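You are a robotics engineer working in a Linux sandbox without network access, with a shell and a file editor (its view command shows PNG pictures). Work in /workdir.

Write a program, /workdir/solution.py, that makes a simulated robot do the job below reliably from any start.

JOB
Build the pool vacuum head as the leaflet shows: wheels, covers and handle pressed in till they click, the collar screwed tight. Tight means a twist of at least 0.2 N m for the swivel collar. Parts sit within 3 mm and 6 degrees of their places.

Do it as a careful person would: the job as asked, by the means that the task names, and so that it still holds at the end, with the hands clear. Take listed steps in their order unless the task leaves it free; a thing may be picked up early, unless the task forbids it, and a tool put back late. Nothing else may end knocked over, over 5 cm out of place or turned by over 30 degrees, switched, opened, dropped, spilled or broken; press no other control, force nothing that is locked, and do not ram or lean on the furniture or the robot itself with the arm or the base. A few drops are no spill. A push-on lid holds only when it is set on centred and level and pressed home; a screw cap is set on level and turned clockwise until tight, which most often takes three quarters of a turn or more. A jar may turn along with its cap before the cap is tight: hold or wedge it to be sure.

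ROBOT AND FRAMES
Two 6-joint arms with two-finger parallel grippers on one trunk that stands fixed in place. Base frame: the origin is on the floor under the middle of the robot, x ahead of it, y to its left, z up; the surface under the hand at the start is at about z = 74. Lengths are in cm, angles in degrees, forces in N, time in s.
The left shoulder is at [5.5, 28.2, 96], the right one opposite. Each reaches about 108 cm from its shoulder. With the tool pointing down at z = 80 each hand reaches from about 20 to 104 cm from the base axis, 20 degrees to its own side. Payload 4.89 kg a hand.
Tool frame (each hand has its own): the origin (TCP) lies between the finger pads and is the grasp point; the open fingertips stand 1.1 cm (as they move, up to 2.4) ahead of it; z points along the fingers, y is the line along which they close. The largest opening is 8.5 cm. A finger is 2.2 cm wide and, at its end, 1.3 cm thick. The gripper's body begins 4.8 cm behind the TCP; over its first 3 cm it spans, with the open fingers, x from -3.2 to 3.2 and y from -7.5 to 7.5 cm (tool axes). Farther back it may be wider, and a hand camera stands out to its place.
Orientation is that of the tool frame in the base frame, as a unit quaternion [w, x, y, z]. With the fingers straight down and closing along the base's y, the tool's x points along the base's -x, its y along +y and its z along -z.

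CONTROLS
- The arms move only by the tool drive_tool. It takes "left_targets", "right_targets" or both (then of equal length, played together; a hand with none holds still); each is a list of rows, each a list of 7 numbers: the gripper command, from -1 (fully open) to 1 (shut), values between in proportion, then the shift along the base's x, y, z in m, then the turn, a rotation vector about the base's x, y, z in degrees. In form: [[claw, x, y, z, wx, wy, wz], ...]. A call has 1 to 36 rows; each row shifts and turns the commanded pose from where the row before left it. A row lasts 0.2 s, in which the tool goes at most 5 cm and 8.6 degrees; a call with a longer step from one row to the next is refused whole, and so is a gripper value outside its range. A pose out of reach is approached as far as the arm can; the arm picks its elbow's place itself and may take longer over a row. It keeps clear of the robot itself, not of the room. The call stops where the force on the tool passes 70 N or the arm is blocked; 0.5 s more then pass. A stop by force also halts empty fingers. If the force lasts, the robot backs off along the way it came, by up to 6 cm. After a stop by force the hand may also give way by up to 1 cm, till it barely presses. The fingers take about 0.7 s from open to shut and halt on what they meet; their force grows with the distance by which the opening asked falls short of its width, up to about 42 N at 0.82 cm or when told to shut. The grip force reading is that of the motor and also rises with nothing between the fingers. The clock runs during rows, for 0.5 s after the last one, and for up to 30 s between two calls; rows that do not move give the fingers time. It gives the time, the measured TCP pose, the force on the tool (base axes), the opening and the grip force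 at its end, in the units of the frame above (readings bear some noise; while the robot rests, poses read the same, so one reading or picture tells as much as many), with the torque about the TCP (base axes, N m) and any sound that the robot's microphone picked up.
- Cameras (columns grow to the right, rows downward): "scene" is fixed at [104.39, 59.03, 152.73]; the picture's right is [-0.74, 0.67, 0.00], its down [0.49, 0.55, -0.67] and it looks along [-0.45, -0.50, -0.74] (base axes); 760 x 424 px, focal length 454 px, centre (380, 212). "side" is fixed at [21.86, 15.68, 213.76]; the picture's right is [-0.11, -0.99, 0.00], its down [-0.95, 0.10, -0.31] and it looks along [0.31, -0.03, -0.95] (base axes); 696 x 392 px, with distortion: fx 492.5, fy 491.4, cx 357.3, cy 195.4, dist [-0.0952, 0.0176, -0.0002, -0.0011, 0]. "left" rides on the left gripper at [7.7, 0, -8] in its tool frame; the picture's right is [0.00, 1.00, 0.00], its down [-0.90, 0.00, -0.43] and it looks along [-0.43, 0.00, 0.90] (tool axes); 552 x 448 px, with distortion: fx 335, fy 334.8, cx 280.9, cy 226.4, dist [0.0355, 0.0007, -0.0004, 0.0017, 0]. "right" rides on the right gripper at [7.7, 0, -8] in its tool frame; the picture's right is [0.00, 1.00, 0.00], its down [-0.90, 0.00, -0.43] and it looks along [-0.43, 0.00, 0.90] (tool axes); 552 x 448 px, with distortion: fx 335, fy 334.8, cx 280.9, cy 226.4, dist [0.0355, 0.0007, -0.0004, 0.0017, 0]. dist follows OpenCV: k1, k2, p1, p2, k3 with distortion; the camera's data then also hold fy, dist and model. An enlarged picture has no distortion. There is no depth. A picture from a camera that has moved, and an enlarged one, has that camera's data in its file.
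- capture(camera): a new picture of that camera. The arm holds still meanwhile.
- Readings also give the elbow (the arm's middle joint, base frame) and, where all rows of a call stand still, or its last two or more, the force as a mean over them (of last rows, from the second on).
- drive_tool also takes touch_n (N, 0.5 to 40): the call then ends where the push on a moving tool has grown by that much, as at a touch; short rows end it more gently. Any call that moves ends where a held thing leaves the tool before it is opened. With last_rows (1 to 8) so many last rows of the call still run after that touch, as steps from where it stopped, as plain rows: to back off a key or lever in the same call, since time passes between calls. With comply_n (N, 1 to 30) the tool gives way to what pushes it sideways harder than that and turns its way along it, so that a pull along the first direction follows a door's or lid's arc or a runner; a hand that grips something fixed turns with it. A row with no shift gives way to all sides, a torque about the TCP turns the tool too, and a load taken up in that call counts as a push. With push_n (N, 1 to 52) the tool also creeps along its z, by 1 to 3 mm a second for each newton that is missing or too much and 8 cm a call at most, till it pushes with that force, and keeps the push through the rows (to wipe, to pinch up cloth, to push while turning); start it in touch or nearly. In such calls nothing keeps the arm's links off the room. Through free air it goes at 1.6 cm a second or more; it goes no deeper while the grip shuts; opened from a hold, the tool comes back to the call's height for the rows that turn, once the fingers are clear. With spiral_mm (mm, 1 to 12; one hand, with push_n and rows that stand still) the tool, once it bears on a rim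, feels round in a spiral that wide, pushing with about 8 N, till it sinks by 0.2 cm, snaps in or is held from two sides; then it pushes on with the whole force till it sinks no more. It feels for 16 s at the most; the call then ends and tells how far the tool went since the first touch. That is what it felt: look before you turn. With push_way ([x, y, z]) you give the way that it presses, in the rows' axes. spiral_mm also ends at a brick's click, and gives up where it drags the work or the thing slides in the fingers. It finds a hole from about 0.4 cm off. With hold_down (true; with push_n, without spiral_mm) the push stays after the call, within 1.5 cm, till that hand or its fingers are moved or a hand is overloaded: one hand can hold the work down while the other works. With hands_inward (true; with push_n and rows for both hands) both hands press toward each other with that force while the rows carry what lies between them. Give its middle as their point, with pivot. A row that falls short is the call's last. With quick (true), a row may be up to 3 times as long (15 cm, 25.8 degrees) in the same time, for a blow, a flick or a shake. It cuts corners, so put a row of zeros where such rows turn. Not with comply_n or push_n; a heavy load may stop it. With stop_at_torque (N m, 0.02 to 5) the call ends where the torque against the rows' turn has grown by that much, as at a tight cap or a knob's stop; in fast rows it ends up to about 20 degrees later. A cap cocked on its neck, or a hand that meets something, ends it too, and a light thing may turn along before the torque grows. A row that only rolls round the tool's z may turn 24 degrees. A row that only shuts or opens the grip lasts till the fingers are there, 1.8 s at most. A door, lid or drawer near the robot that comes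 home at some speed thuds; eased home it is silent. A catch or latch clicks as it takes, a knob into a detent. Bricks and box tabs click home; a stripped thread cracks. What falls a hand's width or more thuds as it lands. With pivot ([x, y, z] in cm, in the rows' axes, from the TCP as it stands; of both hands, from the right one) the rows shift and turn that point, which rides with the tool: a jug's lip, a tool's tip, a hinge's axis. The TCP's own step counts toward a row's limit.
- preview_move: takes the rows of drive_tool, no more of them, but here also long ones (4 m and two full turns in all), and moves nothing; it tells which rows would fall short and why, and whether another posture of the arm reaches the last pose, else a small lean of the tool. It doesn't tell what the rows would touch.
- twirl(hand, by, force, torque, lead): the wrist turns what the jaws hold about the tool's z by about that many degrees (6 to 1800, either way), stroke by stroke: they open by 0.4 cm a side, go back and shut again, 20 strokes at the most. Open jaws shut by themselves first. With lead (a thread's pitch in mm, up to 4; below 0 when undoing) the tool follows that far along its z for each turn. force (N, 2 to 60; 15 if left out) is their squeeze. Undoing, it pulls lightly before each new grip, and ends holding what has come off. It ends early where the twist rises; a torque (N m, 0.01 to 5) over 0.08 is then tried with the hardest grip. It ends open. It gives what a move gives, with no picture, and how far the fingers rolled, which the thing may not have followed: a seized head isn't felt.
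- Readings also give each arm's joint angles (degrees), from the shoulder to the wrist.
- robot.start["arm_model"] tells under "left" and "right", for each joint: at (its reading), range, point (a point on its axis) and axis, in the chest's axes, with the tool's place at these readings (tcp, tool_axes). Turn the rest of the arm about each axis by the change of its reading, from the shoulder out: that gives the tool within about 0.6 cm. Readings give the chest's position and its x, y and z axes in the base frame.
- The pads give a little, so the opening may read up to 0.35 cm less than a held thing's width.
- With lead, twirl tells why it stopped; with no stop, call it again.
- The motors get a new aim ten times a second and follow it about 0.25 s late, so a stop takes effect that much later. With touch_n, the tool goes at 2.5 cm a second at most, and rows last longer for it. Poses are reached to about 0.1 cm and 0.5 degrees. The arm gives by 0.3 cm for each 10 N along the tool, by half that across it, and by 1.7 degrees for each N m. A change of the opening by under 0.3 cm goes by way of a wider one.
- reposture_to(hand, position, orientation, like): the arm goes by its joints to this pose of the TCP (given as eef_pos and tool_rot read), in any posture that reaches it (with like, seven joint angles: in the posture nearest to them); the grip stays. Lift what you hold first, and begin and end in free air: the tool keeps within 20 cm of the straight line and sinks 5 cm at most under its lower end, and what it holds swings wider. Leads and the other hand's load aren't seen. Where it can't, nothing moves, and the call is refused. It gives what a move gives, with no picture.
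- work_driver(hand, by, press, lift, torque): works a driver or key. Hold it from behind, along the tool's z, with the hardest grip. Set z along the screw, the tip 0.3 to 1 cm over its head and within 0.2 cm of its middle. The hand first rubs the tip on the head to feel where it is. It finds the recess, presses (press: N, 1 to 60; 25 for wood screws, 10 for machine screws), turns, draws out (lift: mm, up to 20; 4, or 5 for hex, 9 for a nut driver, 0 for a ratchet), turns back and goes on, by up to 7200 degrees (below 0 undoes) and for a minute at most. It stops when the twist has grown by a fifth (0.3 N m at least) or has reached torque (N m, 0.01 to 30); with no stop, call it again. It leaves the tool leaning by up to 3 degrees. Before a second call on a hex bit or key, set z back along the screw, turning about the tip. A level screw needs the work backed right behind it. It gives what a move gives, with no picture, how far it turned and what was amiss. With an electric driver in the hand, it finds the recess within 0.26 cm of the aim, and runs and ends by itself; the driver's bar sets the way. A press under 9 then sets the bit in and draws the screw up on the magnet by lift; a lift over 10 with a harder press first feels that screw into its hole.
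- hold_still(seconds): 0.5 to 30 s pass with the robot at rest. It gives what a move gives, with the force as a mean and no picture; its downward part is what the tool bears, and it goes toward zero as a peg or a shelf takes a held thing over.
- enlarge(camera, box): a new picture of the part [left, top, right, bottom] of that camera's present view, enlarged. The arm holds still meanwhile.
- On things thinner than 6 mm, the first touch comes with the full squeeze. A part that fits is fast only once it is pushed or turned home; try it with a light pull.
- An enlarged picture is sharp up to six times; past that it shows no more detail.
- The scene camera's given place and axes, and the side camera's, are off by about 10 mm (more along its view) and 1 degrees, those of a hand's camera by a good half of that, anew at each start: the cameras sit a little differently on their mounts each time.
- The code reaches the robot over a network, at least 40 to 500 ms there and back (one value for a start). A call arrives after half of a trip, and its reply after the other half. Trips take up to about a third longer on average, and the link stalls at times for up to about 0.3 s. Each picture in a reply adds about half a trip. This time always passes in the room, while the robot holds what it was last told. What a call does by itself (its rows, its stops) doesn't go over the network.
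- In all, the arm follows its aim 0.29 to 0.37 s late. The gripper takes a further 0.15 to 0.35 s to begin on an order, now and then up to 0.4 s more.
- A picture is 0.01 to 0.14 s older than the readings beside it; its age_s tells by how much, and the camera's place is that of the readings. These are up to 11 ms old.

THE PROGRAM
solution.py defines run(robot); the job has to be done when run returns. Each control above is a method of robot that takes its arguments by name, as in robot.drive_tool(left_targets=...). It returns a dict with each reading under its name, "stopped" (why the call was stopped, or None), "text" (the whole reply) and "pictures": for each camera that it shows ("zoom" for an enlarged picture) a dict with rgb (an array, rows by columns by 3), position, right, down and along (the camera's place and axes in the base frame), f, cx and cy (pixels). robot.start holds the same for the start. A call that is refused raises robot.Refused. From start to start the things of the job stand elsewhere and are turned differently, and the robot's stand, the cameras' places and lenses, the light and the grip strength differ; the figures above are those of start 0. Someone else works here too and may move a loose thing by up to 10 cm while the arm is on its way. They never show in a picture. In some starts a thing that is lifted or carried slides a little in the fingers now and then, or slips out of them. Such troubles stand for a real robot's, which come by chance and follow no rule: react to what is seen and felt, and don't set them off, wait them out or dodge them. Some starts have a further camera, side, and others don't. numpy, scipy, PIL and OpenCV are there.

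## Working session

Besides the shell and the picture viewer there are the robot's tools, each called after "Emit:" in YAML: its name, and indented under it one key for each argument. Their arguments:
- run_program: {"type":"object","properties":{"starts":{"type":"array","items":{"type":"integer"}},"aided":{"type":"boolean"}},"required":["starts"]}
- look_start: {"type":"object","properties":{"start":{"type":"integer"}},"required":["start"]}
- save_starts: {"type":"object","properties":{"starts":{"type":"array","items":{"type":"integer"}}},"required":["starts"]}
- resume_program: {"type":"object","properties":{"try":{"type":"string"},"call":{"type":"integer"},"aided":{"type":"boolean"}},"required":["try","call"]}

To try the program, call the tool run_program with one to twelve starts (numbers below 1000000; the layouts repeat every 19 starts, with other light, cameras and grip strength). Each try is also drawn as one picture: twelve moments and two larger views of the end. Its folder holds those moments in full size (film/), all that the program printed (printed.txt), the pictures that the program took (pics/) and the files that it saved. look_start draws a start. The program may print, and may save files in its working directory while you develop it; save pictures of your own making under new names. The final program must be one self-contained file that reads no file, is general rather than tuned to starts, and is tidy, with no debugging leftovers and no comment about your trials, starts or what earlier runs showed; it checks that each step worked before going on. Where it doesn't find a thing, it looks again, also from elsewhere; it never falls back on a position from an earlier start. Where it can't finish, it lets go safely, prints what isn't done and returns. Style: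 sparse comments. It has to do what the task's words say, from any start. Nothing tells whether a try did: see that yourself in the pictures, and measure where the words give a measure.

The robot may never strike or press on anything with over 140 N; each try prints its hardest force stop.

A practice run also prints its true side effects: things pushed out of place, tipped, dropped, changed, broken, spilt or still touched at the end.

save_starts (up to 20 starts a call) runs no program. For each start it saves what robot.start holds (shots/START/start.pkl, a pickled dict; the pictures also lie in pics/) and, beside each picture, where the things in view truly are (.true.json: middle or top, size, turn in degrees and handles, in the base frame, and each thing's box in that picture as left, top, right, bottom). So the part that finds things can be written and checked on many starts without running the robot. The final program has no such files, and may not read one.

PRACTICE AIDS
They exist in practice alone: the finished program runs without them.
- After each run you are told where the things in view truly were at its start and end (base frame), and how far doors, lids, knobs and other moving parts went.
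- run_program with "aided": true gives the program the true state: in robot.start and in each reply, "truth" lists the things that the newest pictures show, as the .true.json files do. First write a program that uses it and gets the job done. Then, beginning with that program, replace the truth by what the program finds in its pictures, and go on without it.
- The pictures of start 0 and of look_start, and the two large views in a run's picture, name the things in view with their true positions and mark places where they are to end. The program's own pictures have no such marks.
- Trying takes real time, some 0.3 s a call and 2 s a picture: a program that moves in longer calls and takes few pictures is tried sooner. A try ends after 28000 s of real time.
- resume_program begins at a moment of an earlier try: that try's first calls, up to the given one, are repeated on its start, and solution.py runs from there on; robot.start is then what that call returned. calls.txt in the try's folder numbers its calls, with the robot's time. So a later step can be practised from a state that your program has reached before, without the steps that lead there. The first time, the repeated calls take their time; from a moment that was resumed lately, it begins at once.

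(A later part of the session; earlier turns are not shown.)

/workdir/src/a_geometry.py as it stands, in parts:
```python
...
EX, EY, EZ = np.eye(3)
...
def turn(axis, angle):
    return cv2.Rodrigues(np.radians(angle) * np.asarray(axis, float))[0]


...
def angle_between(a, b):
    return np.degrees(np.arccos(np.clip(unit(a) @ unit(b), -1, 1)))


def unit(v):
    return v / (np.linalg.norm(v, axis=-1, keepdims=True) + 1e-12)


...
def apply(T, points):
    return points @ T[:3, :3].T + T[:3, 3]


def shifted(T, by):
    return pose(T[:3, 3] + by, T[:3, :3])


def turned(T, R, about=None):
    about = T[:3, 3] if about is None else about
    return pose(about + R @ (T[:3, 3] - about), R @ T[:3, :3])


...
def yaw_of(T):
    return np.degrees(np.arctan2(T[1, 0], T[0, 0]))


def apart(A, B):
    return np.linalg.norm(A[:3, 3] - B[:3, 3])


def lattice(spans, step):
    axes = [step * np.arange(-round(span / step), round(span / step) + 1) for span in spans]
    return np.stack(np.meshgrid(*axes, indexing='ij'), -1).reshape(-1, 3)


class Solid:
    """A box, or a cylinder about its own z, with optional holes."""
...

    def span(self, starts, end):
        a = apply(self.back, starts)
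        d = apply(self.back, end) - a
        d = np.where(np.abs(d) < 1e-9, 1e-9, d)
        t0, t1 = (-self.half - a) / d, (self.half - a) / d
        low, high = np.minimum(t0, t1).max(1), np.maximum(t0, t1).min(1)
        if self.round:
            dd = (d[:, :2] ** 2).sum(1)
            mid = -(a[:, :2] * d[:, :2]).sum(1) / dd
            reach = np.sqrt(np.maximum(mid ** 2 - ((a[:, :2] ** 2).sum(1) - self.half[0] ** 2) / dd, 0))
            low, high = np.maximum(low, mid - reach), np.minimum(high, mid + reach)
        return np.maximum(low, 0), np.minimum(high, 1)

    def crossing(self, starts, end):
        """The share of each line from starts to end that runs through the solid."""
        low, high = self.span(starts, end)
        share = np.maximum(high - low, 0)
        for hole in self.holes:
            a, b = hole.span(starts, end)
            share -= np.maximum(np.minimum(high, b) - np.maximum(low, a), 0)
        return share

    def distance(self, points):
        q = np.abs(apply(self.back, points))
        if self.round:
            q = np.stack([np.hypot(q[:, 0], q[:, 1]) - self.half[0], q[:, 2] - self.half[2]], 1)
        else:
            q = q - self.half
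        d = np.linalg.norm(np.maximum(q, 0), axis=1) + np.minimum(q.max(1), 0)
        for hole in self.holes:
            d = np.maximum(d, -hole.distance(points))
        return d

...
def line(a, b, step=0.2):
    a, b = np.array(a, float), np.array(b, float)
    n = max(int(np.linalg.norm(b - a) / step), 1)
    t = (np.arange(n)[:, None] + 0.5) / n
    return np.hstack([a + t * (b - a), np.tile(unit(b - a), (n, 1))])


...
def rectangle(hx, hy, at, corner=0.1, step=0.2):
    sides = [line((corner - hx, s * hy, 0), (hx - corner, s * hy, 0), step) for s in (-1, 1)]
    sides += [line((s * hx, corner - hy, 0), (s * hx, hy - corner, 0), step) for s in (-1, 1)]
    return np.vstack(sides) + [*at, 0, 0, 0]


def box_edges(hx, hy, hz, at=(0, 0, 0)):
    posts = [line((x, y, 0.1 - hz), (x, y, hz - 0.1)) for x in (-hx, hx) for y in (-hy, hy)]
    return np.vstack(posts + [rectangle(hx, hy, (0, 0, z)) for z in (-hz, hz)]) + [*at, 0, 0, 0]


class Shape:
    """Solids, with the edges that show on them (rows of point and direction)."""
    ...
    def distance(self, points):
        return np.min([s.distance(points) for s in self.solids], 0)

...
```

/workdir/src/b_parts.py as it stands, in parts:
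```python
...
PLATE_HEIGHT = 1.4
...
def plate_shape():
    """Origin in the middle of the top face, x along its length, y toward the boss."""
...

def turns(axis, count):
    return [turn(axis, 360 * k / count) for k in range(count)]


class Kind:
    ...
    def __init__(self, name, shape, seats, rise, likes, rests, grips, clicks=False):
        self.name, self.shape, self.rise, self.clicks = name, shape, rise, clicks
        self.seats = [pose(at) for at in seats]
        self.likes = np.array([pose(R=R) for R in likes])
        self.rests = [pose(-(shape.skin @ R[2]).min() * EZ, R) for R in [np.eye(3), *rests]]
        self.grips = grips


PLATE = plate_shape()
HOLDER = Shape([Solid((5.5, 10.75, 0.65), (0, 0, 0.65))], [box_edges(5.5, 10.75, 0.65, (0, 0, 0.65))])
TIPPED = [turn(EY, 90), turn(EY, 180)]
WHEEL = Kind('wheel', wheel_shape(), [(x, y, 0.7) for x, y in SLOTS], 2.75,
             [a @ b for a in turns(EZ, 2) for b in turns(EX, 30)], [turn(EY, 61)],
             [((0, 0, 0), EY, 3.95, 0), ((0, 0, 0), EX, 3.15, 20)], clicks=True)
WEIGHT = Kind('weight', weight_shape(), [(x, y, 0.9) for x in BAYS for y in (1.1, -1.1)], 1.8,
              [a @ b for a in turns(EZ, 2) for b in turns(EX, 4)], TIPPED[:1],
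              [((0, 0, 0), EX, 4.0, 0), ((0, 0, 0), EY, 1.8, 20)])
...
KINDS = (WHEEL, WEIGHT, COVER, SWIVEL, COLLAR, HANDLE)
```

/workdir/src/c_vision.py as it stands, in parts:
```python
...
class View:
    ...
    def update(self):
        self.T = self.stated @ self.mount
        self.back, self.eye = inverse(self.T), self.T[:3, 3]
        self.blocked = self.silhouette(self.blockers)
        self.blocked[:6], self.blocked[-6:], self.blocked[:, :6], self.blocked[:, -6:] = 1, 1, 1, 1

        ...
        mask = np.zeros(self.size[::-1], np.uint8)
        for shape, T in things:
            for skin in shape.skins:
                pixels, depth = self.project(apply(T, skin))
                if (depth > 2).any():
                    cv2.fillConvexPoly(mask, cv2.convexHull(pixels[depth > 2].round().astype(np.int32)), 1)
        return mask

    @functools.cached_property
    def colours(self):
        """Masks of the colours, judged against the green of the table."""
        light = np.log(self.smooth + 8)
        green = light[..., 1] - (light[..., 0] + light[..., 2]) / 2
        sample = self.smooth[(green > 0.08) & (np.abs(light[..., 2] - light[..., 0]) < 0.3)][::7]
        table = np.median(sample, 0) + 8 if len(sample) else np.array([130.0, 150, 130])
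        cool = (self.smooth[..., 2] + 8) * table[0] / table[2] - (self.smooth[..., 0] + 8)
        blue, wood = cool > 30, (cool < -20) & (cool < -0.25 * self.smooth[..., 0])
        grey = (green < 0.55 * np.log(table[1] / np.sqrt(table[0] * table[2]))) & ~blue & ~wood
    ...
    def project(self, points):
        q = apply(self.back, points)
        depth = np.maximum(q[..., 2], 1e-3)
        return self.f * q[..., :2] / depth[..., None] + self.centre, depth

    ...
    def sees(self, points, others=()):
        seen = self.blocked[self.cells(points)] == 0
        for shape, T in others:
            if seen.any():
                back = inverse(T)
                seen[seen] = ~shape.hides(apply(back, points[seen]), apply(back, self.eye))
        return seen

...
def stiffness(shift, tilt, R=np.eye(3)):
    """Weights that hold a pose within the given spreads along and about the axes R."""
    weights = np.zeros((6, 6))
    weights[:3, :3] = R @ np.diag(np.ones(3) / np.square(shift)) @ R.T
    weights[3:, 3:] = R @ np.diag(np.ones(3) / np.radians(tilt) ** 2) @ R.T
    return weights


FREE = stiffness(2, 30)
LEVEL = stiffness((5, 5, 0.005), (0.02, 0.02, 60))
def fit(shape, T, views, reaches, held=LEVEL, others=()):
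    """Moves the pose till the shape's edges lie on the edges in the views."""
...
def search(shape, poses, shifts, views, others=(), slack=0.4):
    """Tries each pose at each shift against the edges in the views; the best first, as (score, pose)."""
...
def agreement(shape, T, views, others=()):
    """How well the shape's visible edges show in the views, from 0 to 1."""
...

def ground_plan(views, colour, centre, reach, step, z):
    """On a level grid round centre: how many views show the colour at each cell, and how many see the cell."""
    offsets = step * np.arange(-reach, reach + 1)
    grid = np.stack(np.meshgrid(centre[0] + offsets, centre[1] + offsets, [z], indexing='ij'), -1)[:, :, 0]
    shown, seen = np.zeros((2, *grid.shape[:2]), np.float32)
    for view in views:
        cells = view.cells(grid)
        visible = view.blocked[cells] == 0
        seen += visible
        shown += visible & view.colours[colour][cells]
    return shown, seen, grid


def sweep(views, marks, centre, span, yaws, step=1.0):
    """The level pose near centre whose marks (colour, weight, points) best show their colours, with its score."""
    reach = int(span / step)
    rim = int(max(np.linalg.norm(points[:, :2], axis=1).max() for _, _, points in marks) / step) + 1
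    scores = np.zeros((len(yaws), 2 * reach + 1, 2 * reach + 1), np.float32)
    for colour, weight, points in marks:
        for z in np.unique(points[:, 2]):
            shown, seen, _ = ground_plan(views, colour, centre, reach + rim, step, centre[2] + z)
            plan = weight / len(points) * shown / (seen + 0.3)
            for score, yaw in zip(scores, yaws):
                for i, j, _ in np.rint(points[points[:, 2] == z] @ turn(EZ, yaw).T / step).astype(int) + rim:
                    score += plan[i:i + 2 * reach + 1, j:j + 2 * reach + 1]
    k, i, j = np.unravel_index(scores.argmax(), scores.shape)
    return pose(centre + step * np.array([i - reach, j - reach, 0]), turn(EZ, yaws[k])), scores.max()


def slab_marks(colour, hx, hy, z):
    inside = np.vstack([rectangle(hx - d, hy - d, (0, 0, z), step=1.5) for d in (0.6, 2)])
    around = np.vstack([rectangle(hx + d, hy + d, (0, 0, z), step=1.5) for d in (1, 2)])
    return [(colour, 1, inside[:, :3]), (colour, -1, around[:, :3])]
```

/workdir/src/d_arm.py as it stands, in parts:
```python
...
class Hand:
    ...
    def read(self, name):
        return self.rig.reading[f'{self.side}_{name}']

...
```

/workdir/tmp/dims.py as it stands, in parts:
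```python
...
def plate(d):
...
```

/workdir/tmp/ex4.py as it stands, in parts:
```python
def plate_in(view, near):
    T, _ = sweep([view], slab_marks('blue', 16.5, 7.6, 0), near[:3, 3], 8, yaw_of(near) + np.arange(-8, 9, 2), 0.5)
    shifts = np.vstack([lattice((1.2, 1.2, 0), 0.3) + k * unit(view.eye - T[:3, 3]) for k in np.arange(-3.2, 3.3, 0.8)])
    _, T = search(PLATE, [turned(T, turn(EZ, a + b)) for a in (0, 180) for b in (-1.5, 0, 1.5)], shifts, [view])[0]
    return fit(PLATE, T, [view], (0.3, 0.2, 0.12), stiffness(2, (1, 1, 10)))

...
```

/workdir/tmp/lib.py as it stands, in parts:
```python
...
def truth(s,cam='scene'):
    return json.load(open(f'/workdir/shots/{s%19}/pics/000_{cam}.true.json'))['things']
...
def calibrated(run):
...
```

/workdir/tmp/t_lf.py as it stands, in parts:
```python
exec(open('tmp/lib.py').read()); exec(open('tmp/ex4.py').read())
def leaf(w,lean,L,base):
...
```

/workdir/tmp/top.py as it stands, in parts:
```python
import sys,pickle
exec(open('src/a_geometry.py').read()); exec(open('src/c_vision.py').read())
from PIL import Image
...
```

View /workdir/tmp/a.png

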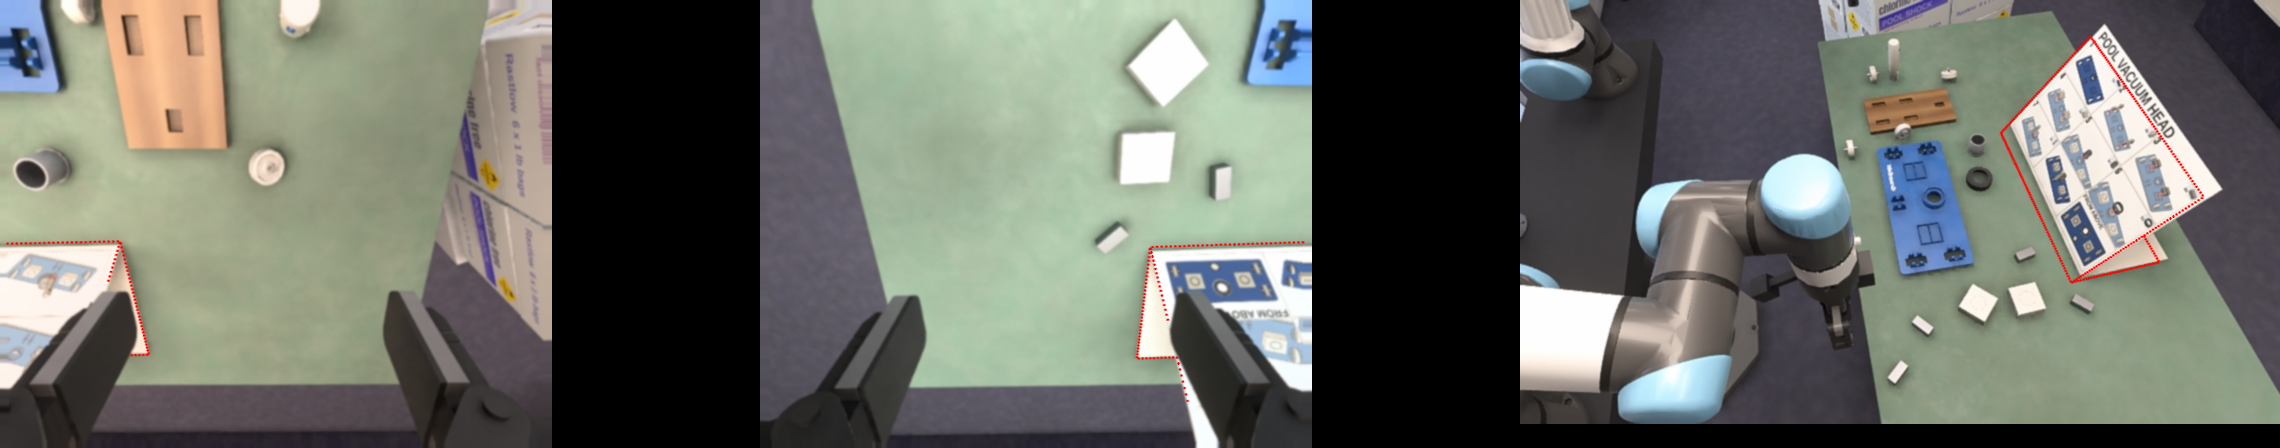

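```bash
cd /workdir; python3 - <<'EOF'
s=open('src/c_vision.py').read()
a=s.index("        self.blocked = self.silhouette(self.blockers)"); b=s.index("    @functools.cached_property\n    def colours")
s=s[:a]+'''        self.blocked = self.silhouette(apply(T, skin) for shape, T in self.blockers for skin in shape.skins)
        self.blocked[:6], self.blocked[-6:], self.blocked[:, :6], self.blocked[:, -6:] = 1, 1, 1, 1

    def silhouette(self, bodies):
        """A mask of the convex bodies, each given by points."""
        mask = np.zeros(self.size[::-1], np.uint8)
        for points in bodies:
            pixels, depth = self.project(points)
            if (depth > 2).any():
                cv2.fillConvexPoly(mask, cv2.convexHull(pixels[depth > 2].round().astype(np.int32)), 1)
        return mask

'''+s[b:]
a=s.index("def ground_plan("); b=s.index("def sweep(")
s=s[:a]+'''def ground_plan(views, colour, grid, masks=None):
    """For each point of the grid, the share of the views seeing it that show the colour there."""
    shown, seen = np.zeros((2, *grid.shape[:2]), np.float32)
    for view, mask in zip(views, masks or [view.blocked for view in views]):
        cells = view.cells(grid)
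        visible = mask[cells] == 0
        seen += visible
        shown += visible & view.colours[colour][cells]
    return shown / (seen + 0.3)


def level_grid(centre, span, step):
    points = centre + lattice((span, span, 0), step)
    return points.reshape(int(np.sqrt(len(points))), -1, 3)


'''+s[b:]
s=s.replace('''            shown, seen, _ = ground_plan(views, colour, centre, reach + rim, step, centre[2] + z)
            plan = weight / len(points) * shown / (seen + 0.3)
''','''            grid = level_grid(centre + z * EZ, (reach + rim) * step, step)
            plan = weight / len(points) * ground_plan(views, colour, grid)
''')
a=s.index("def slab_marks(")
s=s[:a].rstrip()+'\n'
open('src/c_vision.py','w').write(s)
s=open('src/b_parts.py').read()
s=s.replace('''def turns(axis, count):''','''def leaflet_shape():
    """Origin in the middle of the foot of the board, which leans back along x."""
    R = turn(EY, 30)
    edges = [line((0, -21, 0.1), (0, 21, 0.1), 0.6)]
    edges += [line((0, y, 0), end + [0, y, 0], 0.6) for y in (-21, 21) for end in (34 * R[:, 2], 20 * EX)]
    return Shape([Solid((0.15, 21, 17.3), R @ [0.15, 0, 17.3], R), Solid((10, 21, 0.1), (10, 0, 0.1))], edges, step=1.5)


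def leaflet_marks():
    board = np.array([(0.58 * z, y, z) for z in (1, 4, 8) for y in np.linspace(-19, 19, 11)])
    around = np.array([(x, y, 0) for x in (-1.2, -2.5) for y in np.linspace(-19, 19, 11)]
                      + [(0.58 * z, y, z) for z in (1, 4, 8) for y in (-24, -22.5, 22.5, 24)])
    return [('white', 0.5, board), ('table', -0.5, board), ('table', 0.5, around), ('grey', -0.5, around)]


def slab_marks(colour, hx, hy, z):
    inside = np.vstack([rectangle(hx - d, hy - d, (0, 0, z), step=1.5) for d in (0.6, 2)])
    around = np.vstack([rectangle(hx + d, hy + d, (0, 0, z), step=1.5) for d in (1, 2)])
    return [(colour, 1, inside[:, :3]), (colour, -1, around[:, :3])]


def turns(axis, count):''')
s=s.replace('''PLATE = plate_shape()
HOLDER = Shape([Solid((5.5, 10.75, 0.65), (0, 0, 0.65))], [box_edges(5.5, 10.75, 0.65, (0, 0, 0.65))])
''','''PLATE, PLATE_MARKS = plate_shape(), slab_marks('blue', 16.5, 7.6, 0)
LEAFLET, LEAFLET_MARKS = leaflet_shape(), leaflet_marks()
HOLDER = Shape([Solid((5.5, 10.75, 0.65), (0, 0, 0.65))], [box_edges(5.5, 10.75, 0.65, (0, 0, 0.65))])
HOLDER_MARKS = slab_marks('wood', 5.5, 10.75, 1.3)
''')
s=s.replace('''        self.grips = grips
''','''        self.grips = grips

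    def headings(self, rest, step):
        """The rest turned about the vertical, leaving out turns that look alike."""
        found = []
        for yaw in np.arange(0, 360, step):
            T = turned(rest, turn(EZ, yaw))
            if not any(np.abs(other @ self.likes - T).max((1, 2)).min() < 0.02 for other in found):
                found.append(T)
        return found
''')
open('src/b_parts.py','w').write(s)
EOF
cat > src/e_scene.py <<'EOF'


# ---------------------------------------------------------------- what lies on the table

class Part:
    def __init__(self, kind, T):
        self.kind, self.T = kind, T


def footprint(shape, T):
    return cv2.convexHull(apply(T, shape.skin)[:, :2].astype(np.float32))


def clearest(views, point, count):
    """The nearest views that have the surroundings of the point in sight."""
    around = point + lattice((2, 2, 0), 2)
    open_views = [view for view in views if view.sees(around).mean() > 0.75]
    return sorted(open_views, key=lambda view: np.linalg.norm(view.eye - point))[:count]


def likeness(shape, T, views, others):
    """How well edges and colour bear out a part: grey within its outline, and little grey just outside."""
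    inside, outside = [], []
    for view in views:
        mask = view.silhouette(apply(T, skin) for skin in shape.skins)
        rim = cv2.dilate(mask, np.ones((13, 13))) > cv2.dilate(mask, np.ones((5, 5)))
        inside.append(view.colours['grey'][mask > view.blocked])
        outside.append(view.colours['grey'][rim > view.blocked])
    inside, outside = (np.r_[np.concatenate(flags), 0].mean() for flags in (inside, outside))
    return agreement(shape, T, views, others) * min(2.5 * inside, 1) * (1 - 0.7 * outside)


class Scene:
    def __init__(self):
        self.plate = None
        self.top = None
        self.fixtures = []
        self.loose = []
        self.fitted = []

    @property
    def table(self):
        return self.plate[2, 3] - PLATE_HEIGHT

    def on_plate(self):
        return [(part.kind.shape, self.plate @ part.T) for part in self.fitted]

    def parts_near(self, point, reach, but=None):
        things = self.on_plate() + [(part.kind.shape, part.T) for part in self.loose if part is not but]
        return [(shape, T) for shape, T in things if np.linalg.norm(T[:3, 3] - point) < reach + shape.radius]

    def missing(self):
        known = [part.kind for part in self.loose + self.fitted]
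        return [kind for kind in KINDS if known.count(kind) < len(kind.seats)]

    def obstacles(self, but=None):
        """Points on everything that stands on the table, each with the room to leave round it."""
        things = [(PLATE, self.plate, 0)] + [(shape, T, 0) for shape, T in self.on_plate()] + self.fixtures
        things += [(part.kind.shape, part.T, 0.3) for part in self.loose if part is not but]
        return np.vstack([np.c_[apply(T, shape.skin), np.full(len(shape.skin), pad)] for shape, T, pad in things])

    def from_edge(self, point):
        return cv2.pointPolygonTest(self.top, (float(point[0]), float(point[1])), True)

    def plate_in(self, view, span, depth, either_way=False):
        """The plate's pose as one view shows it, sought up to span aside and depth along the line of sight."""
        yaws = yaw_of(self.plate) + np.arange(-span, span + 1) * 2
        T, _ = sweep([view], PLATE_MARKS, self.plate[:3, 3], span, yaws, 0.5)
        sight = unit(view.eye - T[:3, 3])
        shifts = np.vstack([lattice((1.2, 1.2, 0), 0.3) + k * sight for k in lattice((depth, 0, 0), 0.8)[:, 0]])
        poses = [turned(T, turn(EZ, a + b)) for a in (0, 180)[:1 + either_way] for b in (-2, 0, 2)]
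        held = stiffness((2, 2, depth + 0.05), (0.3 * depth + 0.05, 0.3 * depth + 0.05, 10))
        others = self.on_plate() if span < 1 else ()
        fits = [fit(PLATE, T, [view], (0.4, 0.2, 0.12), held, others) for _, T in search(PLATE, poses, shifts, [view])[:2]]
        return max(fits, key=lambda T: agreement(PLATE, T, [view]))

    def find_fixtures(self, views):
        centre = self.plate[:3, 3] - PLATE_HEIGHT * EZ
        self.fixtures = []
        for shape, marks, yaws, pad in ((LEAFLET, LEAFLET_MARKS, range(-60, 61, 4), 2.0),
                                        (HOLDER, HOLDER_MARKS, range(0, 180, 5), 0.1)):
            T, score = sweep(views, marks, centre, 60, yaws)
            DEBUG('fixture', T[:3, 3], yaw_of(T), score)
            if score > 0.4:
                self.fixtures.append((shape, fit(shape, T, clearest(views, T[:3, 3], 5), (1, 0.5, 0.25)), pad))
        grid = level_grid(centre, 90, 1)
        green = cv2.morphologyEx(np.uint8(ground_plan(views, 'table', grid) > 0.5), cv2.MORPH_OPEN, np.ones((2, 2)))
        _, labels, sizes, _ = cv2.connectedComponentsWithStats(cv2.dilate(green, np.ones((5, 5))))
        largest = labels == 1 + sizes[1:, cv2.CC_STAT_AREA].argmax()
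        self.top = cv2.convexHull(grid[largest & (green > 0)][:, :2].astype(np.float32))

    def grey_plan(self, views, grid):
        """Where on the grid something grey or white stands."""
        corners = np.c_[self.top[:, 0], np.full(len(self.top), self.table)]
        border = np.vstack([line(a, b, 2)[:, :3] for a, b in zip(corners, np.roll(corners, 1, 0))])
        leaflet = [apply(T, shape.skin) for shape, T, _ in self.fixtures if shape is LEAFLET]
        masks = [cv2.dilate(view.blocked | view.silhouette(leaflet) | 1 - view.silhouette([border]), np.ones((11, 11)))
                 for view in views]
        share = np.maximum(*(ground_plan(views, 'grey', grid + z * EZ, masks) for z in (1.75, 3.1)))
        plan = np.uint8(share > 0.5)
        cv2.drawContours(plan, cv2.findContours(plan, cv2.RETR_EXTERNAL, cv2.CHAIN_APPROX_NONE)[0], -1, 1, -1)
        return plan

    def recognise(self, seed, kinds, views, fallen):
        """The likeliest part at the seed, with its score; a fallen one may lie any way, also on other things."""
        views, others = clearest(views, seed + 1.5 * EZ, 4), self.parts_near(seed, 6)
        guesses = []
        for kind in kinds:
            rests = kind.rests if fallen or kind is WHEEL else kind.rests[:1]
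            if kind is WHEEL:
                rests = rests + [turned(rests[0], turn(EY, 32))]
            shifts = lattice((1.2, 1.2, 0), 0.4)
            if fallen:
                shifts = np.vstack([shifts + z * EZ for z in (0, 0.7, 1.4, 2.0)])
            for rest in rests:
                poses = [shifted(T, seed) for T in kind.headings(rest, 15)]
                guesses += [(score, kind, T) for score, T in search(kind.shape, poses, shifts, views[:3], others)[:2]]
        found = [(0, None)]
        for _, kind, T in sorted(guesses, key=lambda guess: -guess[0])[:8 if fallen else 5]:
            fits = [(1.0, fit(kind.shape, T, views, (0.4, 0.25, 0.15), LEVEL, others))]
            if (fallen or kind is WHEEL) and len(views) > 1:
                fits.append((0.9, fit(kind.shape, fits[0][1], views, (0.5, 0.3, 0.2, 0.12), FREE, others)))
            found += [(trust * likeness(kind.shape, T, views, others), Part(kind, T)) for trust, T in fits]
        DEBUG('seed', seed[:2], len(views), [(round(s, 2), p.kind.name) for s, p in sorted(found[1:], key=lambda i: -i[0])])
        return max(found, key=lambda item: item[0])

    def find_parts(self, views, centre, span, fallen):
        """Adds the missing parts that the views show; returns the places of grey things not recognised."""
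        step = 0.4
        grid = level_grid(np.array([*centre[:2], self.table]), span, step)
        plan = self.grey_plan(views, grid)

        def erase(shape, T):
            outline = np.rint((footprint(shape, T) - grid[0, 0, :2]) / step).astype(np.int32)[..., ::-1]
            cv2.fillConvexPoly(plan, outline, 0)
            cv2.polylines(plan, [outline], True, 0, 5)

        for thing in self.parts_near(centre, 2 * span):
            erase(*thing)
        doubts = []
        while self.missing():
            count, labels, sizes, _ = cv2.connectedComponentsWithStats(cv2.morphologyEx(plan, cv2.MORPH_OPEN, np.ones((2, 2))))
            if count < 2 or sizes[1:, cv2.CC_STAT_AREA].max() * step ** 2 < 2:
                break
            blob = labels == 1 + sizes[1:, cv2.CC_STAT_AREA].argmax()
            seeds = [grid[blob].mean(0), grid.reshape(-1, 3)[cv2.GaussianBlur(np.float32(blob), (0, 0), 3).argmax()]]
            seeds = seeds[:1 + (np.linalg.norm(seeds[0] - seeds[1]) > 1.3)]
            score, part = max((self.recognise(seed, self.missing(), views, fallen) for seed in seeds), key=lambda item: item[0])
            if score > 0.35 and all(apart(part.T, T) > 1.6 for _, T in self.parts_near(part.T[:3, 3], 3)):
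                self.loose.append(part)
                erase(part.kind.shape, part.T)
            else:
                doubts.append(seeds[0])
                plan[blob] = 0
        return doubts
EOF
cat >> tmp/lib.py <<'EOF'
def DEBUG(*a): print(*[np.round(x,2) if isinstance(x,(np.ndarray,float,np.floating)) else x for x in a])
NAMES={'wheel':'wheel','weight':'weight','cover':'cover','swivel':'swivel','collar':'collar','handle':'handle'}
def compare(scene,things):
    out=[]
    for t in things:
        n=t['name'].split()[-1]
        if n not in NAMES: continue
        p=min(scene.loose,key=lambda p:np.linalg.norm(p.T[:3,3]-t['centre'])); d=p.T[:3,3]-t['centre']
        per={'wheel':180,'weight':180,'cover':90,'handle':180}.get(n); dy=((yaw_of(p.T)-t['yaw']+per/2)%per-per/2) if per else 0
        ok=p.kind.name==n and np.linalg.norm(d)<.35 and abs(dy)<6
        out.append(f"{n}:{np.linalg.norm(d):.2f}/{dy:.0f}"+('' if ok else f' BAD({p.kind.name} {d.round(1)} tilt {angle_between(p.T[:3,2],EZ):.0f} true {t["tilt"]})'))
    print(' '.join(out))
np.set_printoptions(suppress=True,linewidth=200,legacy='1.25')
EOF
cat > tmp/t_det.py <<'EOF'
exec(open('tmp/lib.py').read()); exec(open('tmp/ex4.py').read().replace("slab_marks('blue', 16.5, 7.6, 0)","PLATE_MARKS"))
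if len(sys.argv)>2 and sys.argv[1]=='q': DEBUG=lambda *a:0; sys.argv.pop(1)
for run in sys.argv[1:]:
    log,rig,H,V,T=calibrated(run); vs=V['left'][:8]+V['right'][:8]; t=time.time()
    sc=Scene(); sc.plate=T; sc.find_fixtures(vs); t1=time.time()
    d=sc.find_parts(vs,T[:3,3]+[8,0,0],60,False); print(run,'doubts',np.round(d,1),[k.name for k in sc.missing()],round(t1-t,1),round(time.time()-t1,1))
    compare(sc,truth(int(run.split('start')[1])) if 0 else {tuple(x['centre']):x for n,k,r in log if n=='capture' for x in r['truth']}.values())
EOF
python3 tmp/t_det.py 007_start18 007_start6
```

```text
fixture [111.26  -8.25  74.02] -4.0 0.74
fixture [83.26 25.75 74.02] 90.0 0.91
seed [ 92.54 -25.4 ] 4 [(0.71, 'cover'), (0.71, 'cover'), (0.17, 'collar'), (0.13, 'weight'), (0.13, 'weight')]
seed [91.47 -9.45] 4 [(0.75, 'cover'), (0.75, 'cover'), (0.15, 'weight'), (0.12, 'weight'), (0.08, 'wheel'), (0.07, 'wheel')]
seed [95.19 -0.03] 4 [(0.64, 'collar'), (0.16, 'wheel'), (0.16, 'wheel'), (0.15, 'wheel'), (0.11, 'wheel'), (0.11, 'wheel'), (0.1, 'wheel'), (0.1, 'wheel'), (0.09, 'wheel')]
seed [98.74 15.67] 4 [(0.49, 'swivel'), (0.21, 'wheel'), (0.2, 'wheel'), (0.2, 'wheel'), (0.19, 'wheel'), (0.18, 'wheel'), (0.17, 'weight'), (0.14, 'wheel')]
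seed [106.66  28.68] 4 [(0.48, 'wheel'), (0.47, 'wheel'), (0.43, 'wheel'), (0.43, 'wheel'), (0.37, 'wheel'), (0.37, 'wheel'), (0.34, 'wheel'), (0.34, 'wheel'), (0.33, 'wheel'), (0.3, 'wheel')]
seed [75.66 35.12] 3 [(0.55, 'wheel'), (0.55, 'wheel'), (0.52, 'wheel'), (0.52, 'wheel'), (0.33, 'wheel'), (0.32, 'wheel'), (0.3, 'wheel'), (0.29, 'wheel'), (0.26, 'wheel'), (0.23, 'wheel')]
seed [91.33 17.37] 4 [(0.46, 'handle'), (0.43, 'handle'), (0.15, 'weight'), (0.13, 'wheel'), (0.12, 'wheel'), (0.11, 'wheel'), (0.09, 'wheel')]
seed [73.33 14.75] 4 [(0.44, 'wheel'), (0.43, 'wheel'), (0.4, 'wheel'), (0.4, 'wheel'), (0.25, 'wheel'), (0.23, 'wheel'), (0.2, 'weight'), (0.15, 'weight')]
seed [ 72.86 -36.42] 3 [(0.69, 'weight'), (0.69, 'weight'), (0.29, 'wheel'), (0.26, 'wheel'), (0.25, 'wheel'), (0.24, 'wheel'), (0.24, 'wheel'), (0.24, 'wheel')]
seed [86.19 41.16] 3 [(0.58, 'wheel'), (0.58, 'wheel'), (0.52, 'wheel'), (0.52, 'wheel'), (0.28, 'weight'), (0.28, 'wheel'), (0.24, 'wheel'), (0.24, 'weight')]
seed [ 84.67 -25.75] 4 [(0.72, 'weight'), (0.72, 'weight')]
seed [ 70.79 -27.18] 4 [(0.72, 'weight'), (0.72, 'weight')]
seed [ 77.23 -29.53] 4 [(0.71, 'weight'), (0.71, 'weight')]
007_start18 doubts [] [] 1.2 15.4
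weight:0.06/-1 weight:0.02/0 weight:0.04/0 weight:0.05/1 swivel:0.15/0 wheel:0.10/-0 wheel:0.04/-0 wheel:0.10/0 wheel:0.16/-1 cover:0.07/-1 cover:0.09/0 collar:0.08/0 handle:0.13/1
fixture [101.76  -9.77  74.01] 0.0 0.76
fixture [78.76 21.23 74.01] 90.0 0.87
seed [ 90.39 -32.55] 4 [(0.65, 'cover'), (0.65, 'cover'), (0.15, 'weight'), (0.14, 'weight'), (0.1, 'swivel')]
seed [ 81.17 -31.26] 4 [(0.66, 'cover'), (0.66, 'cover'), (0.16, 'weight'), (0.16, 'weight'), (0.07, 'wheel'), (0.07, 'wheel')]
seed [89.86 -2.63] 4 [(0.67, 'collar'), (0.15, 'wheel'), (0.13, 'wheel'), (0.12, 'wheel'), (0.12, 'wheel'), (0.07, 'wheel'), (0.07, 'wheel'), (0.06, 'wheel'), (0.06, 'wheel')]
seed [92.    6.17] 4 [(0.62, 'swivel'), (0.2, 'wheel'), (0.19, 'wheel'), (0.19, 'wheel'), (0.18, 'wheel'), (0.18, 'wheel'), (0.18, 'wheel'), (0.18, 'wheel'), (0.18, 'wheel')]
seed [91.51 31.22] 3 [(0.67, 'wheel'), (0.67, 'wheel'), (0.61, 'wheel'), (0.61, 'wheel'), (0.4, 'wheel'), (0.39, 'wheel'), (0.38, 'wheel'), (0.38, 'wheel'), (0.24, 'weight')]
seed [75.88 14.01] 4 [(0.55, 'wheel'), (0.55, 'wheel'), (0.51, 'wheel'), (0.5, 'wheel'), (0.31, 'wheel'), (0.3, 'wheel'), (0.25, 'weight'), (0.24, 'wheel'), (0.23, 'wheel')]
seed [72.2  34.66] 2 [(0.51, 'wheel'), (0.51, 'wheel'), (0.47, 'wheel'), (0.46, 'wheel'), (0.31, 'wheel'), (0.3, 'wheel'), (0.3, 'wheel'), (0.29, 'weight'), (0.28, 'wheel')]
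seed [100.78 -35.35] 4 [(0.65, 'weight'), (0.65, 'weight'), (0.25, 'wheel'), (0.25, 'wheel'), (0.24, 'wheel'), (0.24, 'wheel'), (0.23, 'wheel'), (0.22, 'wheel')]
seed [62.88 11.04] 4 [(0.51, 'wheel'), (0.49, 'wheel'), (0.45, 'wheel'), (0.45, 'wheel'), (0.29, 'weight'), (0.29, 'weight'), (0.24, 'wheel'), (0.22, 'wheel')]
seed [ 69.98 -33.47] 4 [(0.65, 'weight'), (0.65, 'weight'), (0.08, 'handle'), (0.08, 'handle')]
seed [ 93.82 -23.05] 4 [(0.68, 'weight'), (0.68, 'weight'), (0.09, 'handle'), (0.07, 'handle')]
seed [77.56 34.16] 3 [(0.63, 'handle'), (0.61, 'handle'), (0.17, 'weight'), (0.15, 'weight')]
seed [ 63.79 -41.14] 2 [(0.67, 'weight'), (0.67, 'weight')]
007_start6 doubts [] [] 1.8 16.5
weight:0.04/0 weight:0.06/-0 weight:0.08/0 weight:0.20/2 swivel:0.04/0 wheel:0.05/1 wheel:0.03/1 wheel:0.03/-0 wheel:0.07/-0 cover:0.14/0 cover:0.11/0 collar:0.08/0 handle:0.06/0
```

```bash
cd /workdir; python3 - <<'EOF'
s=open('src/e_scene.py').read()
s=s.replace("plan = np.uint8(share > 0.5)","plan = np.uint8(cv2.GaussianBlur(share, (0, 0), 0.8) > 0.45)")
s=s.replace("cv2.connectedComponentsWithStats(cv2.morphologyEx(plan, cv2.MORPH_OPEN, np.ones((2, 2))))","cv2.connectedComponentsWithStats(plan, connectivity=4)")
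s=s.replace("green = cv2.morphologyEx(np.uint8(ground_plan(views, 'table', grid) > 0.5), cv2.MORPH_OPEN, np.ones((2, 2)))","green = np.uint8(cv2.GaussianBlur(ground_plan(views, 'table', grid), (0, 0), 0.7) > 0.5)")
s=s.replace('''            rests = kind.rests if fallen or kind is WHEEL else kind.rests[:1]
            if kind is WHEEL:
                rests = rests + [turned(rests[0], turn(EY, 32))]
            shifts = lattice((1.2, 1.2, 0), 0.4)
            if fallen:
                shifts = np.vstack([shifts + z * EZ for z in (0, 0.7, 1.4, 2.0)])
            for rest in rests:
                poses = [shifted(T, seed) for T in kind.headings(rest, 15)]
''','''            for headings in kind.headings if fallen or kind is WHEEL else kind.headings[:1]:
                poses = [shifted(T, seed) for T in headings]
''').replace("        guesses = []\n","        shifts = np.vstack([lattice((1.2, 1.2, 0), 0.4) + z * EZ for z in ((0, 0.7, 1.4, 2.0) if fallen else (0,))])\n        guesses = []\n")
open('src/e_scene.py','w').write(s)
s=open('src/b_parts.py').read()
s=s.replace('''        self.grips = grips

    def headings(self, rest, step):''','''        self.headings = [self.turned_about(rest) for rest in self.rests]
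        self.grips = grips

    def turned_about(self, rest):''').replace("np.arange(0, 360, step)","range(0, 360, 15)").replace("[turn(EY, 61)]","[turn(EY, 32), turn(EY, 61)]")
open('src/b_parts.py','w').write(s)
EOF
python3 -m cProfile -s tottime tmp/t_det.py q 007_start5 007_start2 | head -32
```

```text
007_start5 doubts [[ 83.9 -33.7  74.1]
 [ 60.6 -12.8  74.1]
 [ 92.7 -23.4  74.1]] ['handle'] 1.5 24.1
weight:0.11/1 weight:0.08/2 weight:0.06/0 weight:0.05/0 swivel:0.40/0 BAD(swivel [-0.4  0.1  0.1] tilt 0 true 0) wheel:0.22/0 wheel:0.14/1 wheel:0.10/1 wheel:0.15/0 cover:0.13/0 cover:0.10/-0 collar:0.12/0 handle:9.22/-33 BAD(weight [ 4.4  6.4 -4.9] tilt 0 true 0)
007_start2 doubts [] [] 1.8 23.0
weight:0.16/1 weight:0.09/0 weight:0.20/1 weight:0.05/1 swivel:0.21/0 wheel:0.17/1 wheel:0.07/0 wheel:0.26/-0 wheel:0.31/-1 cover:0.09/-0 cover:0.16/1 collar:0.06/0 handle:0.22/-2
         6058118 function calls (6009565 primitive calls) in 52.400 seconds

   Ordered by: internal time

   ncalls  tottime  percall  cumtime  percall filename:lineno(function)
   309739    6.611    0.000    6.611    0.000 {method 'reduce' of 'numpy.ufunc' objects}
    38243    5.428    0.000   11.305    0.000 a_geometry.py:93(span)
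   218571    5.055    0.000    5.055    0.000 a_geometry.py:45(apply)
    39258    2.665    0.000    4.746    0.000 c_vision.py:64(project)
     9717    2.568    0.000   21.914    0.002 a_geometry.py:179(outline)
      144    1.908    0.013   25.030    0.174 c_vision.py:162(search)
     3447    1.881    0.001    4.783    0.001 c_vision.py:98(nearest_edges)
    33699    1.440    0.000    5.240    0.000 a_geometry.py:137(line)
   109676    1.391    0.000    3.250    0.000 _linalg.py:2623(norm)
    10373    1.022    0.000    1.022    0.000 {remap}
    24051    1.015    0.000    1.015    0.000 _methods.py:98(_clip)
      214    0.938    0.004   16.338    0.076 c_vision.py:144(fit)
     9717    0.794    0.000   28.013    0.003 c_vision.py:86(outline)
    14119    0.719    0.000    2.200    0.000 numeric.py:1556(cross)
    56585    0.694    0.000    2.208    0.000 a_geometry.py:29(unit)
       38    0.667    0.018    3.302    0.087 c_vision.py:220(ground_plan)
    33699    0.644    0.000    1.141    0.000 _shape_base_impl.py:1211(tile)
       31    0.629    0.020    1.977    0.064 c_vision.py:54(edge_distances)
      210    0.580    0.003    4.952    0.024 e_scene.py:21(likeness)
    88195    0.573    0.000    0.845    0.000 numeric.py:1420(normalize_axis_tuple)
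    44400    0.570    0.000    0.905    0.000 shape_base.py:295(hstack)
```

```bash
cd /workdir; python3 - <<'EOF'
s=open('src/a_geometry.py').read()
a=s.index("    def span(self"); b=s.index("    def crossing(")
s=s[:a]+'''    def span(self, starts, end):
        a = self.back[:3, :3] @ starts.T + self.back[:3, 3:]
        d = apply(self.back, end)[:, None] - a + 1e-9
        half = self.half[:, None]
        t0, t1 = (-half - a) / d, (half - a) / d
        low, high = np.minimum(t0, t1).max(0), np.maximum(t0, t1).min(0)
        if self.round:
            dd = d[0] ** 2 + d[1] ** 2
            mid = -(a[0] * d[0] + a[1] * d[1]) / dd
            reach = np.sqrt(np.maximum(mid ** 2 - (a[0] ** 2 + a[1] ** 2 - half[0] ** 2) / dd, 0))
            low, high = np.maximum(low, mid - reach), np.minimum(high, mid + reach)
        return np.maximum(low, 0), np.minimum(high, 1)

'''+s[b:]
a=s.index("    def distance(self, points):\n        q"); b=s.index("        for hole in self.holes:\n            d = ")
s=s[:a]+'''    def distance(self, points):
        q = np.abs(self.back[:3, :3] @ points.T + self.back[:3, 3:])
        q = np.array([np.hypot(q[0], q[1]), q[2]]) - self.half[1:, None] if self.round else q - self.half[:, None]
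        d = np.sqrt((np.maximum(q, 0) ** 2).sum(0)) + np.minimum(q.max(0), 0)
'''+s[b:]
s=s.replace('''    return np.hstack([a + t * (b - a), np.tile(unit(b - a), (n, 1))])''','''    return np.concatenate([a + t * (b - a), 0 * t + unit(b - a)], 1)''')
s=s.replace('''    return v / (np.linalg.norm(v, axis=-1, keepdims=True) + 1e-12)''','''    return v / np.sqrt(np.einsum('...i,...i', v, v) + 1e-24)[..., None]''')
s=s.replace('''    return points @ T[:3, :3].T + T[:3, 3]''','''    return (points.reshape(-1, 3) @ T[:3, :3].T.copy() + T[:3, 3]).reshape(points.shape)''')
open('src/a_geometry.py','w').write(s)
s=open('src/e_scene.py').read()
s=s.replace('''    def recognise(self, seed, kinds, views, fallen):
        """The likeliest part at the seed, with its score; a fallen one may lie any way, also on other things."""
''','''    def recognise(self, places, kinds, views, fallen):
        """The likeliest part at one of the places, with its score; a fallen one may lie any way and higher up."""
        seed = places.mean(0)
''').replace("lattice((1.2, 1.2, 0), 0.4) + z * EZ for","places - seed + z * EZ for")
a=s.index("            seeds = [grid[blob]"); b=s.index("            if score > 0.35")
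s=s[:a]+'''            inner = cv2.distanceTransform(np.uint8(blob), cv2.DIST_L2, 3)
            places = grid[cv2.dilate(np.uint8(inner > min(0.7 * inner.max(), 3)), np.ones((3, 3))) > 0]
            score, part = self.recognise(places[::len(places) // 400 + 1], self.missing(), views, fallen)
'''+s[b:]
s=s.replace("doubts.append(seeds[0])","doubts.append(places.mean(0))")
open('src/e_scene.py','w').write(s)
EOF
python3 tmp/t_det.py 007_start5; python3 tmp/t_det.py q 007_start2 007_start6 007_start18
```

```text
fixture [102.32 -14.79  74.05] 0.0 0.69
fixture [73.32  6.21 74.05] 90.0 0.9
seed [ 88.26 -35.16] 4 [(0.54, 'cover'), (0.54, 'cover'), (0.52, 'handle'), (0.52, 'handle'), (0.15, 'weight')]
seed [ 83.13 -57.56] 4 [(0.65, 'cover'), (0.65, 'cover'), (0.2, 'weight'), (0.17, 'weight'), (0.15, 'wheel'), (0.14, 'wheel')]
seed [ 81.56 -18.97] 4 [(0.64, 'collar'), (0.1, 'wheel'), (0.1, 'wheel'), (0.09, 'wheel'), (0.09, 'wheel'), (0.09, 'wheel'), (0.09, 'wheel'), (0.08, 'wheel'), (0.07, 'wheel')]
seed [ 96.21 -23.53] 4 [(0.47, 'swivel'), (0.16, 'weight'), (0.16, 'wheel'), (0.15, 'wheel'), (0.15, 'wheel'), (0.14, 'wheel'), (0.13, 'wheel'), (0.13, 'wheel')]
seed [ 83.37 -33.32] 4 [(0.55, 'handle'), (0.55, 'handle'), (0.15, 'weight'), (0.13, 'weight'), (0.1, 'wheel'), (0.08, 'wheel')]
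seed [78.81 -3.85] 4 [(0.58, 'wheel'), (0.56, 'wheel'), (0.52, 'wheel'), (0.5, 'wheel'), (0.34, 'wheel'), (0.33, 'wheel'), (0.31, 'wheel'), (0.31, 'wheel'), (0.22, 'weight')]
seed [89.98 -4.52] 4 [(0.52, 'wheel'), (0.52, 'wheel'), (0.47, 'wheel'), (0.47, 'wheel'), (0.28, 'wheel'), (0.27, 'wheel'), (0.24, 'wheel'), (0.24, 'wheel'), (0.24, 'wheel'), (0.24, 'wheel')]
seed [ 85.6  -33.39] 4 [(0.12, 'wheel'), (0.11, 'wheel'), (0.09, 'wheel'), (0.08, 'wheel'), (0.05, 'wheel'), (0.05, 'weight'), (0.04, 'wheel'), (0.03, 'wheel'), (0.03, 'wheel')]
seed [74.09 20.91] 4 [(0.6, 'wheel'), (0.6, 'wheel'), (0.55, 'wheel'), (0.54, 'wheel'), (0.32, 'weight'), (0.32, 'wheel'), (0.29, 'weight'), (0.29, 'wheel')]
seed [ 55.55 -24.43] 4 [(0.55, 'weight'), (0.55, 'weight'), (0.17, 'wheel'), (0.12, 'wheel'), (0.12, 'wheel'), (0.11, 'wheel'), (0.1, 'wheel'), (0.09, 'wheel')]
seed [ 84.98 -27.04] 4 [(0.67, 'weight'), (0.67, 'weight'), (0.18, 'wheel'), (0.15, 'wheel'), (0.14, 'wheel'), (0.14, 'wheel'), (0.13, 'wheel'), (0.13, 'wheel')]
seed [58.85  2.73] 3 [(0.57, 'wheel'), (0.57, 'wheel'), (0.51, 'wheel'), (0.51, 'wheel'), (0.25, 'wheel'), (0.24, 'wheel'), (0.22, 'weight'), (0.21, 'weight')]
seed [ 60.02 -57.56] 2 [(0.59, 'weight'), (0.59, 'weight')]
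seed [ 61.5 -44.8] 4 [(0.64, 'weight'), (0.64, 'weight')]
007_start5 doubts [[ 85.6 -33.4  74.1]] [] 1.6 16.9
weight:0.11/1 weight:0.08/2 weight:0.06/0 weight:0.05/0 swivel:0.26/0 wheel:0.22/0 wheel:0.14/1 wheel:0.10/1 wheel:0.12/-0 cover:0.13/0 cover:0.10/-0 collar:0.12/0 handle:0.10/-2
007_start2 doubts [] [] 1.7 15.3
weight:0.17/1 weight:0.08/0 weight:0.20/1 weight:0.05/1 swivel:0.20/0 wheel:0.17/1 wheel:0.07/0 wheel:0.26/-0 wheel:0.31/-1 cover:0.09/-0 cover:0.17/1 collar:0.06/0 handle:0.22/0
007_start6 doubts [] [] 1.2 11.3
weight:0.03/-0 weight:0.06/-0 weight:0.09/0 weight:0.20/2 swivel:0.10/0 wheel:0.05/1 wheel:0.03/2 wheel:0.05/0 wheel:0.07/-0 cover:0.14/0 cover:0.11/0 collar:0.08/0 handle:0.06/-0
007_start18 doubts [] [] 1.0 11.2
weight:0.06/-1 weight:0.02/0 weight:0.04/0 weight:0.05/1 swivel:0.26/0 wheel:0.12/-1 wheel:0.04/1 wheel:0.10/0 wheel:0.15/-1 cover:0.07/-1 cover:0.09/-0 collar:0.06/0 handle:0.14/-1
```

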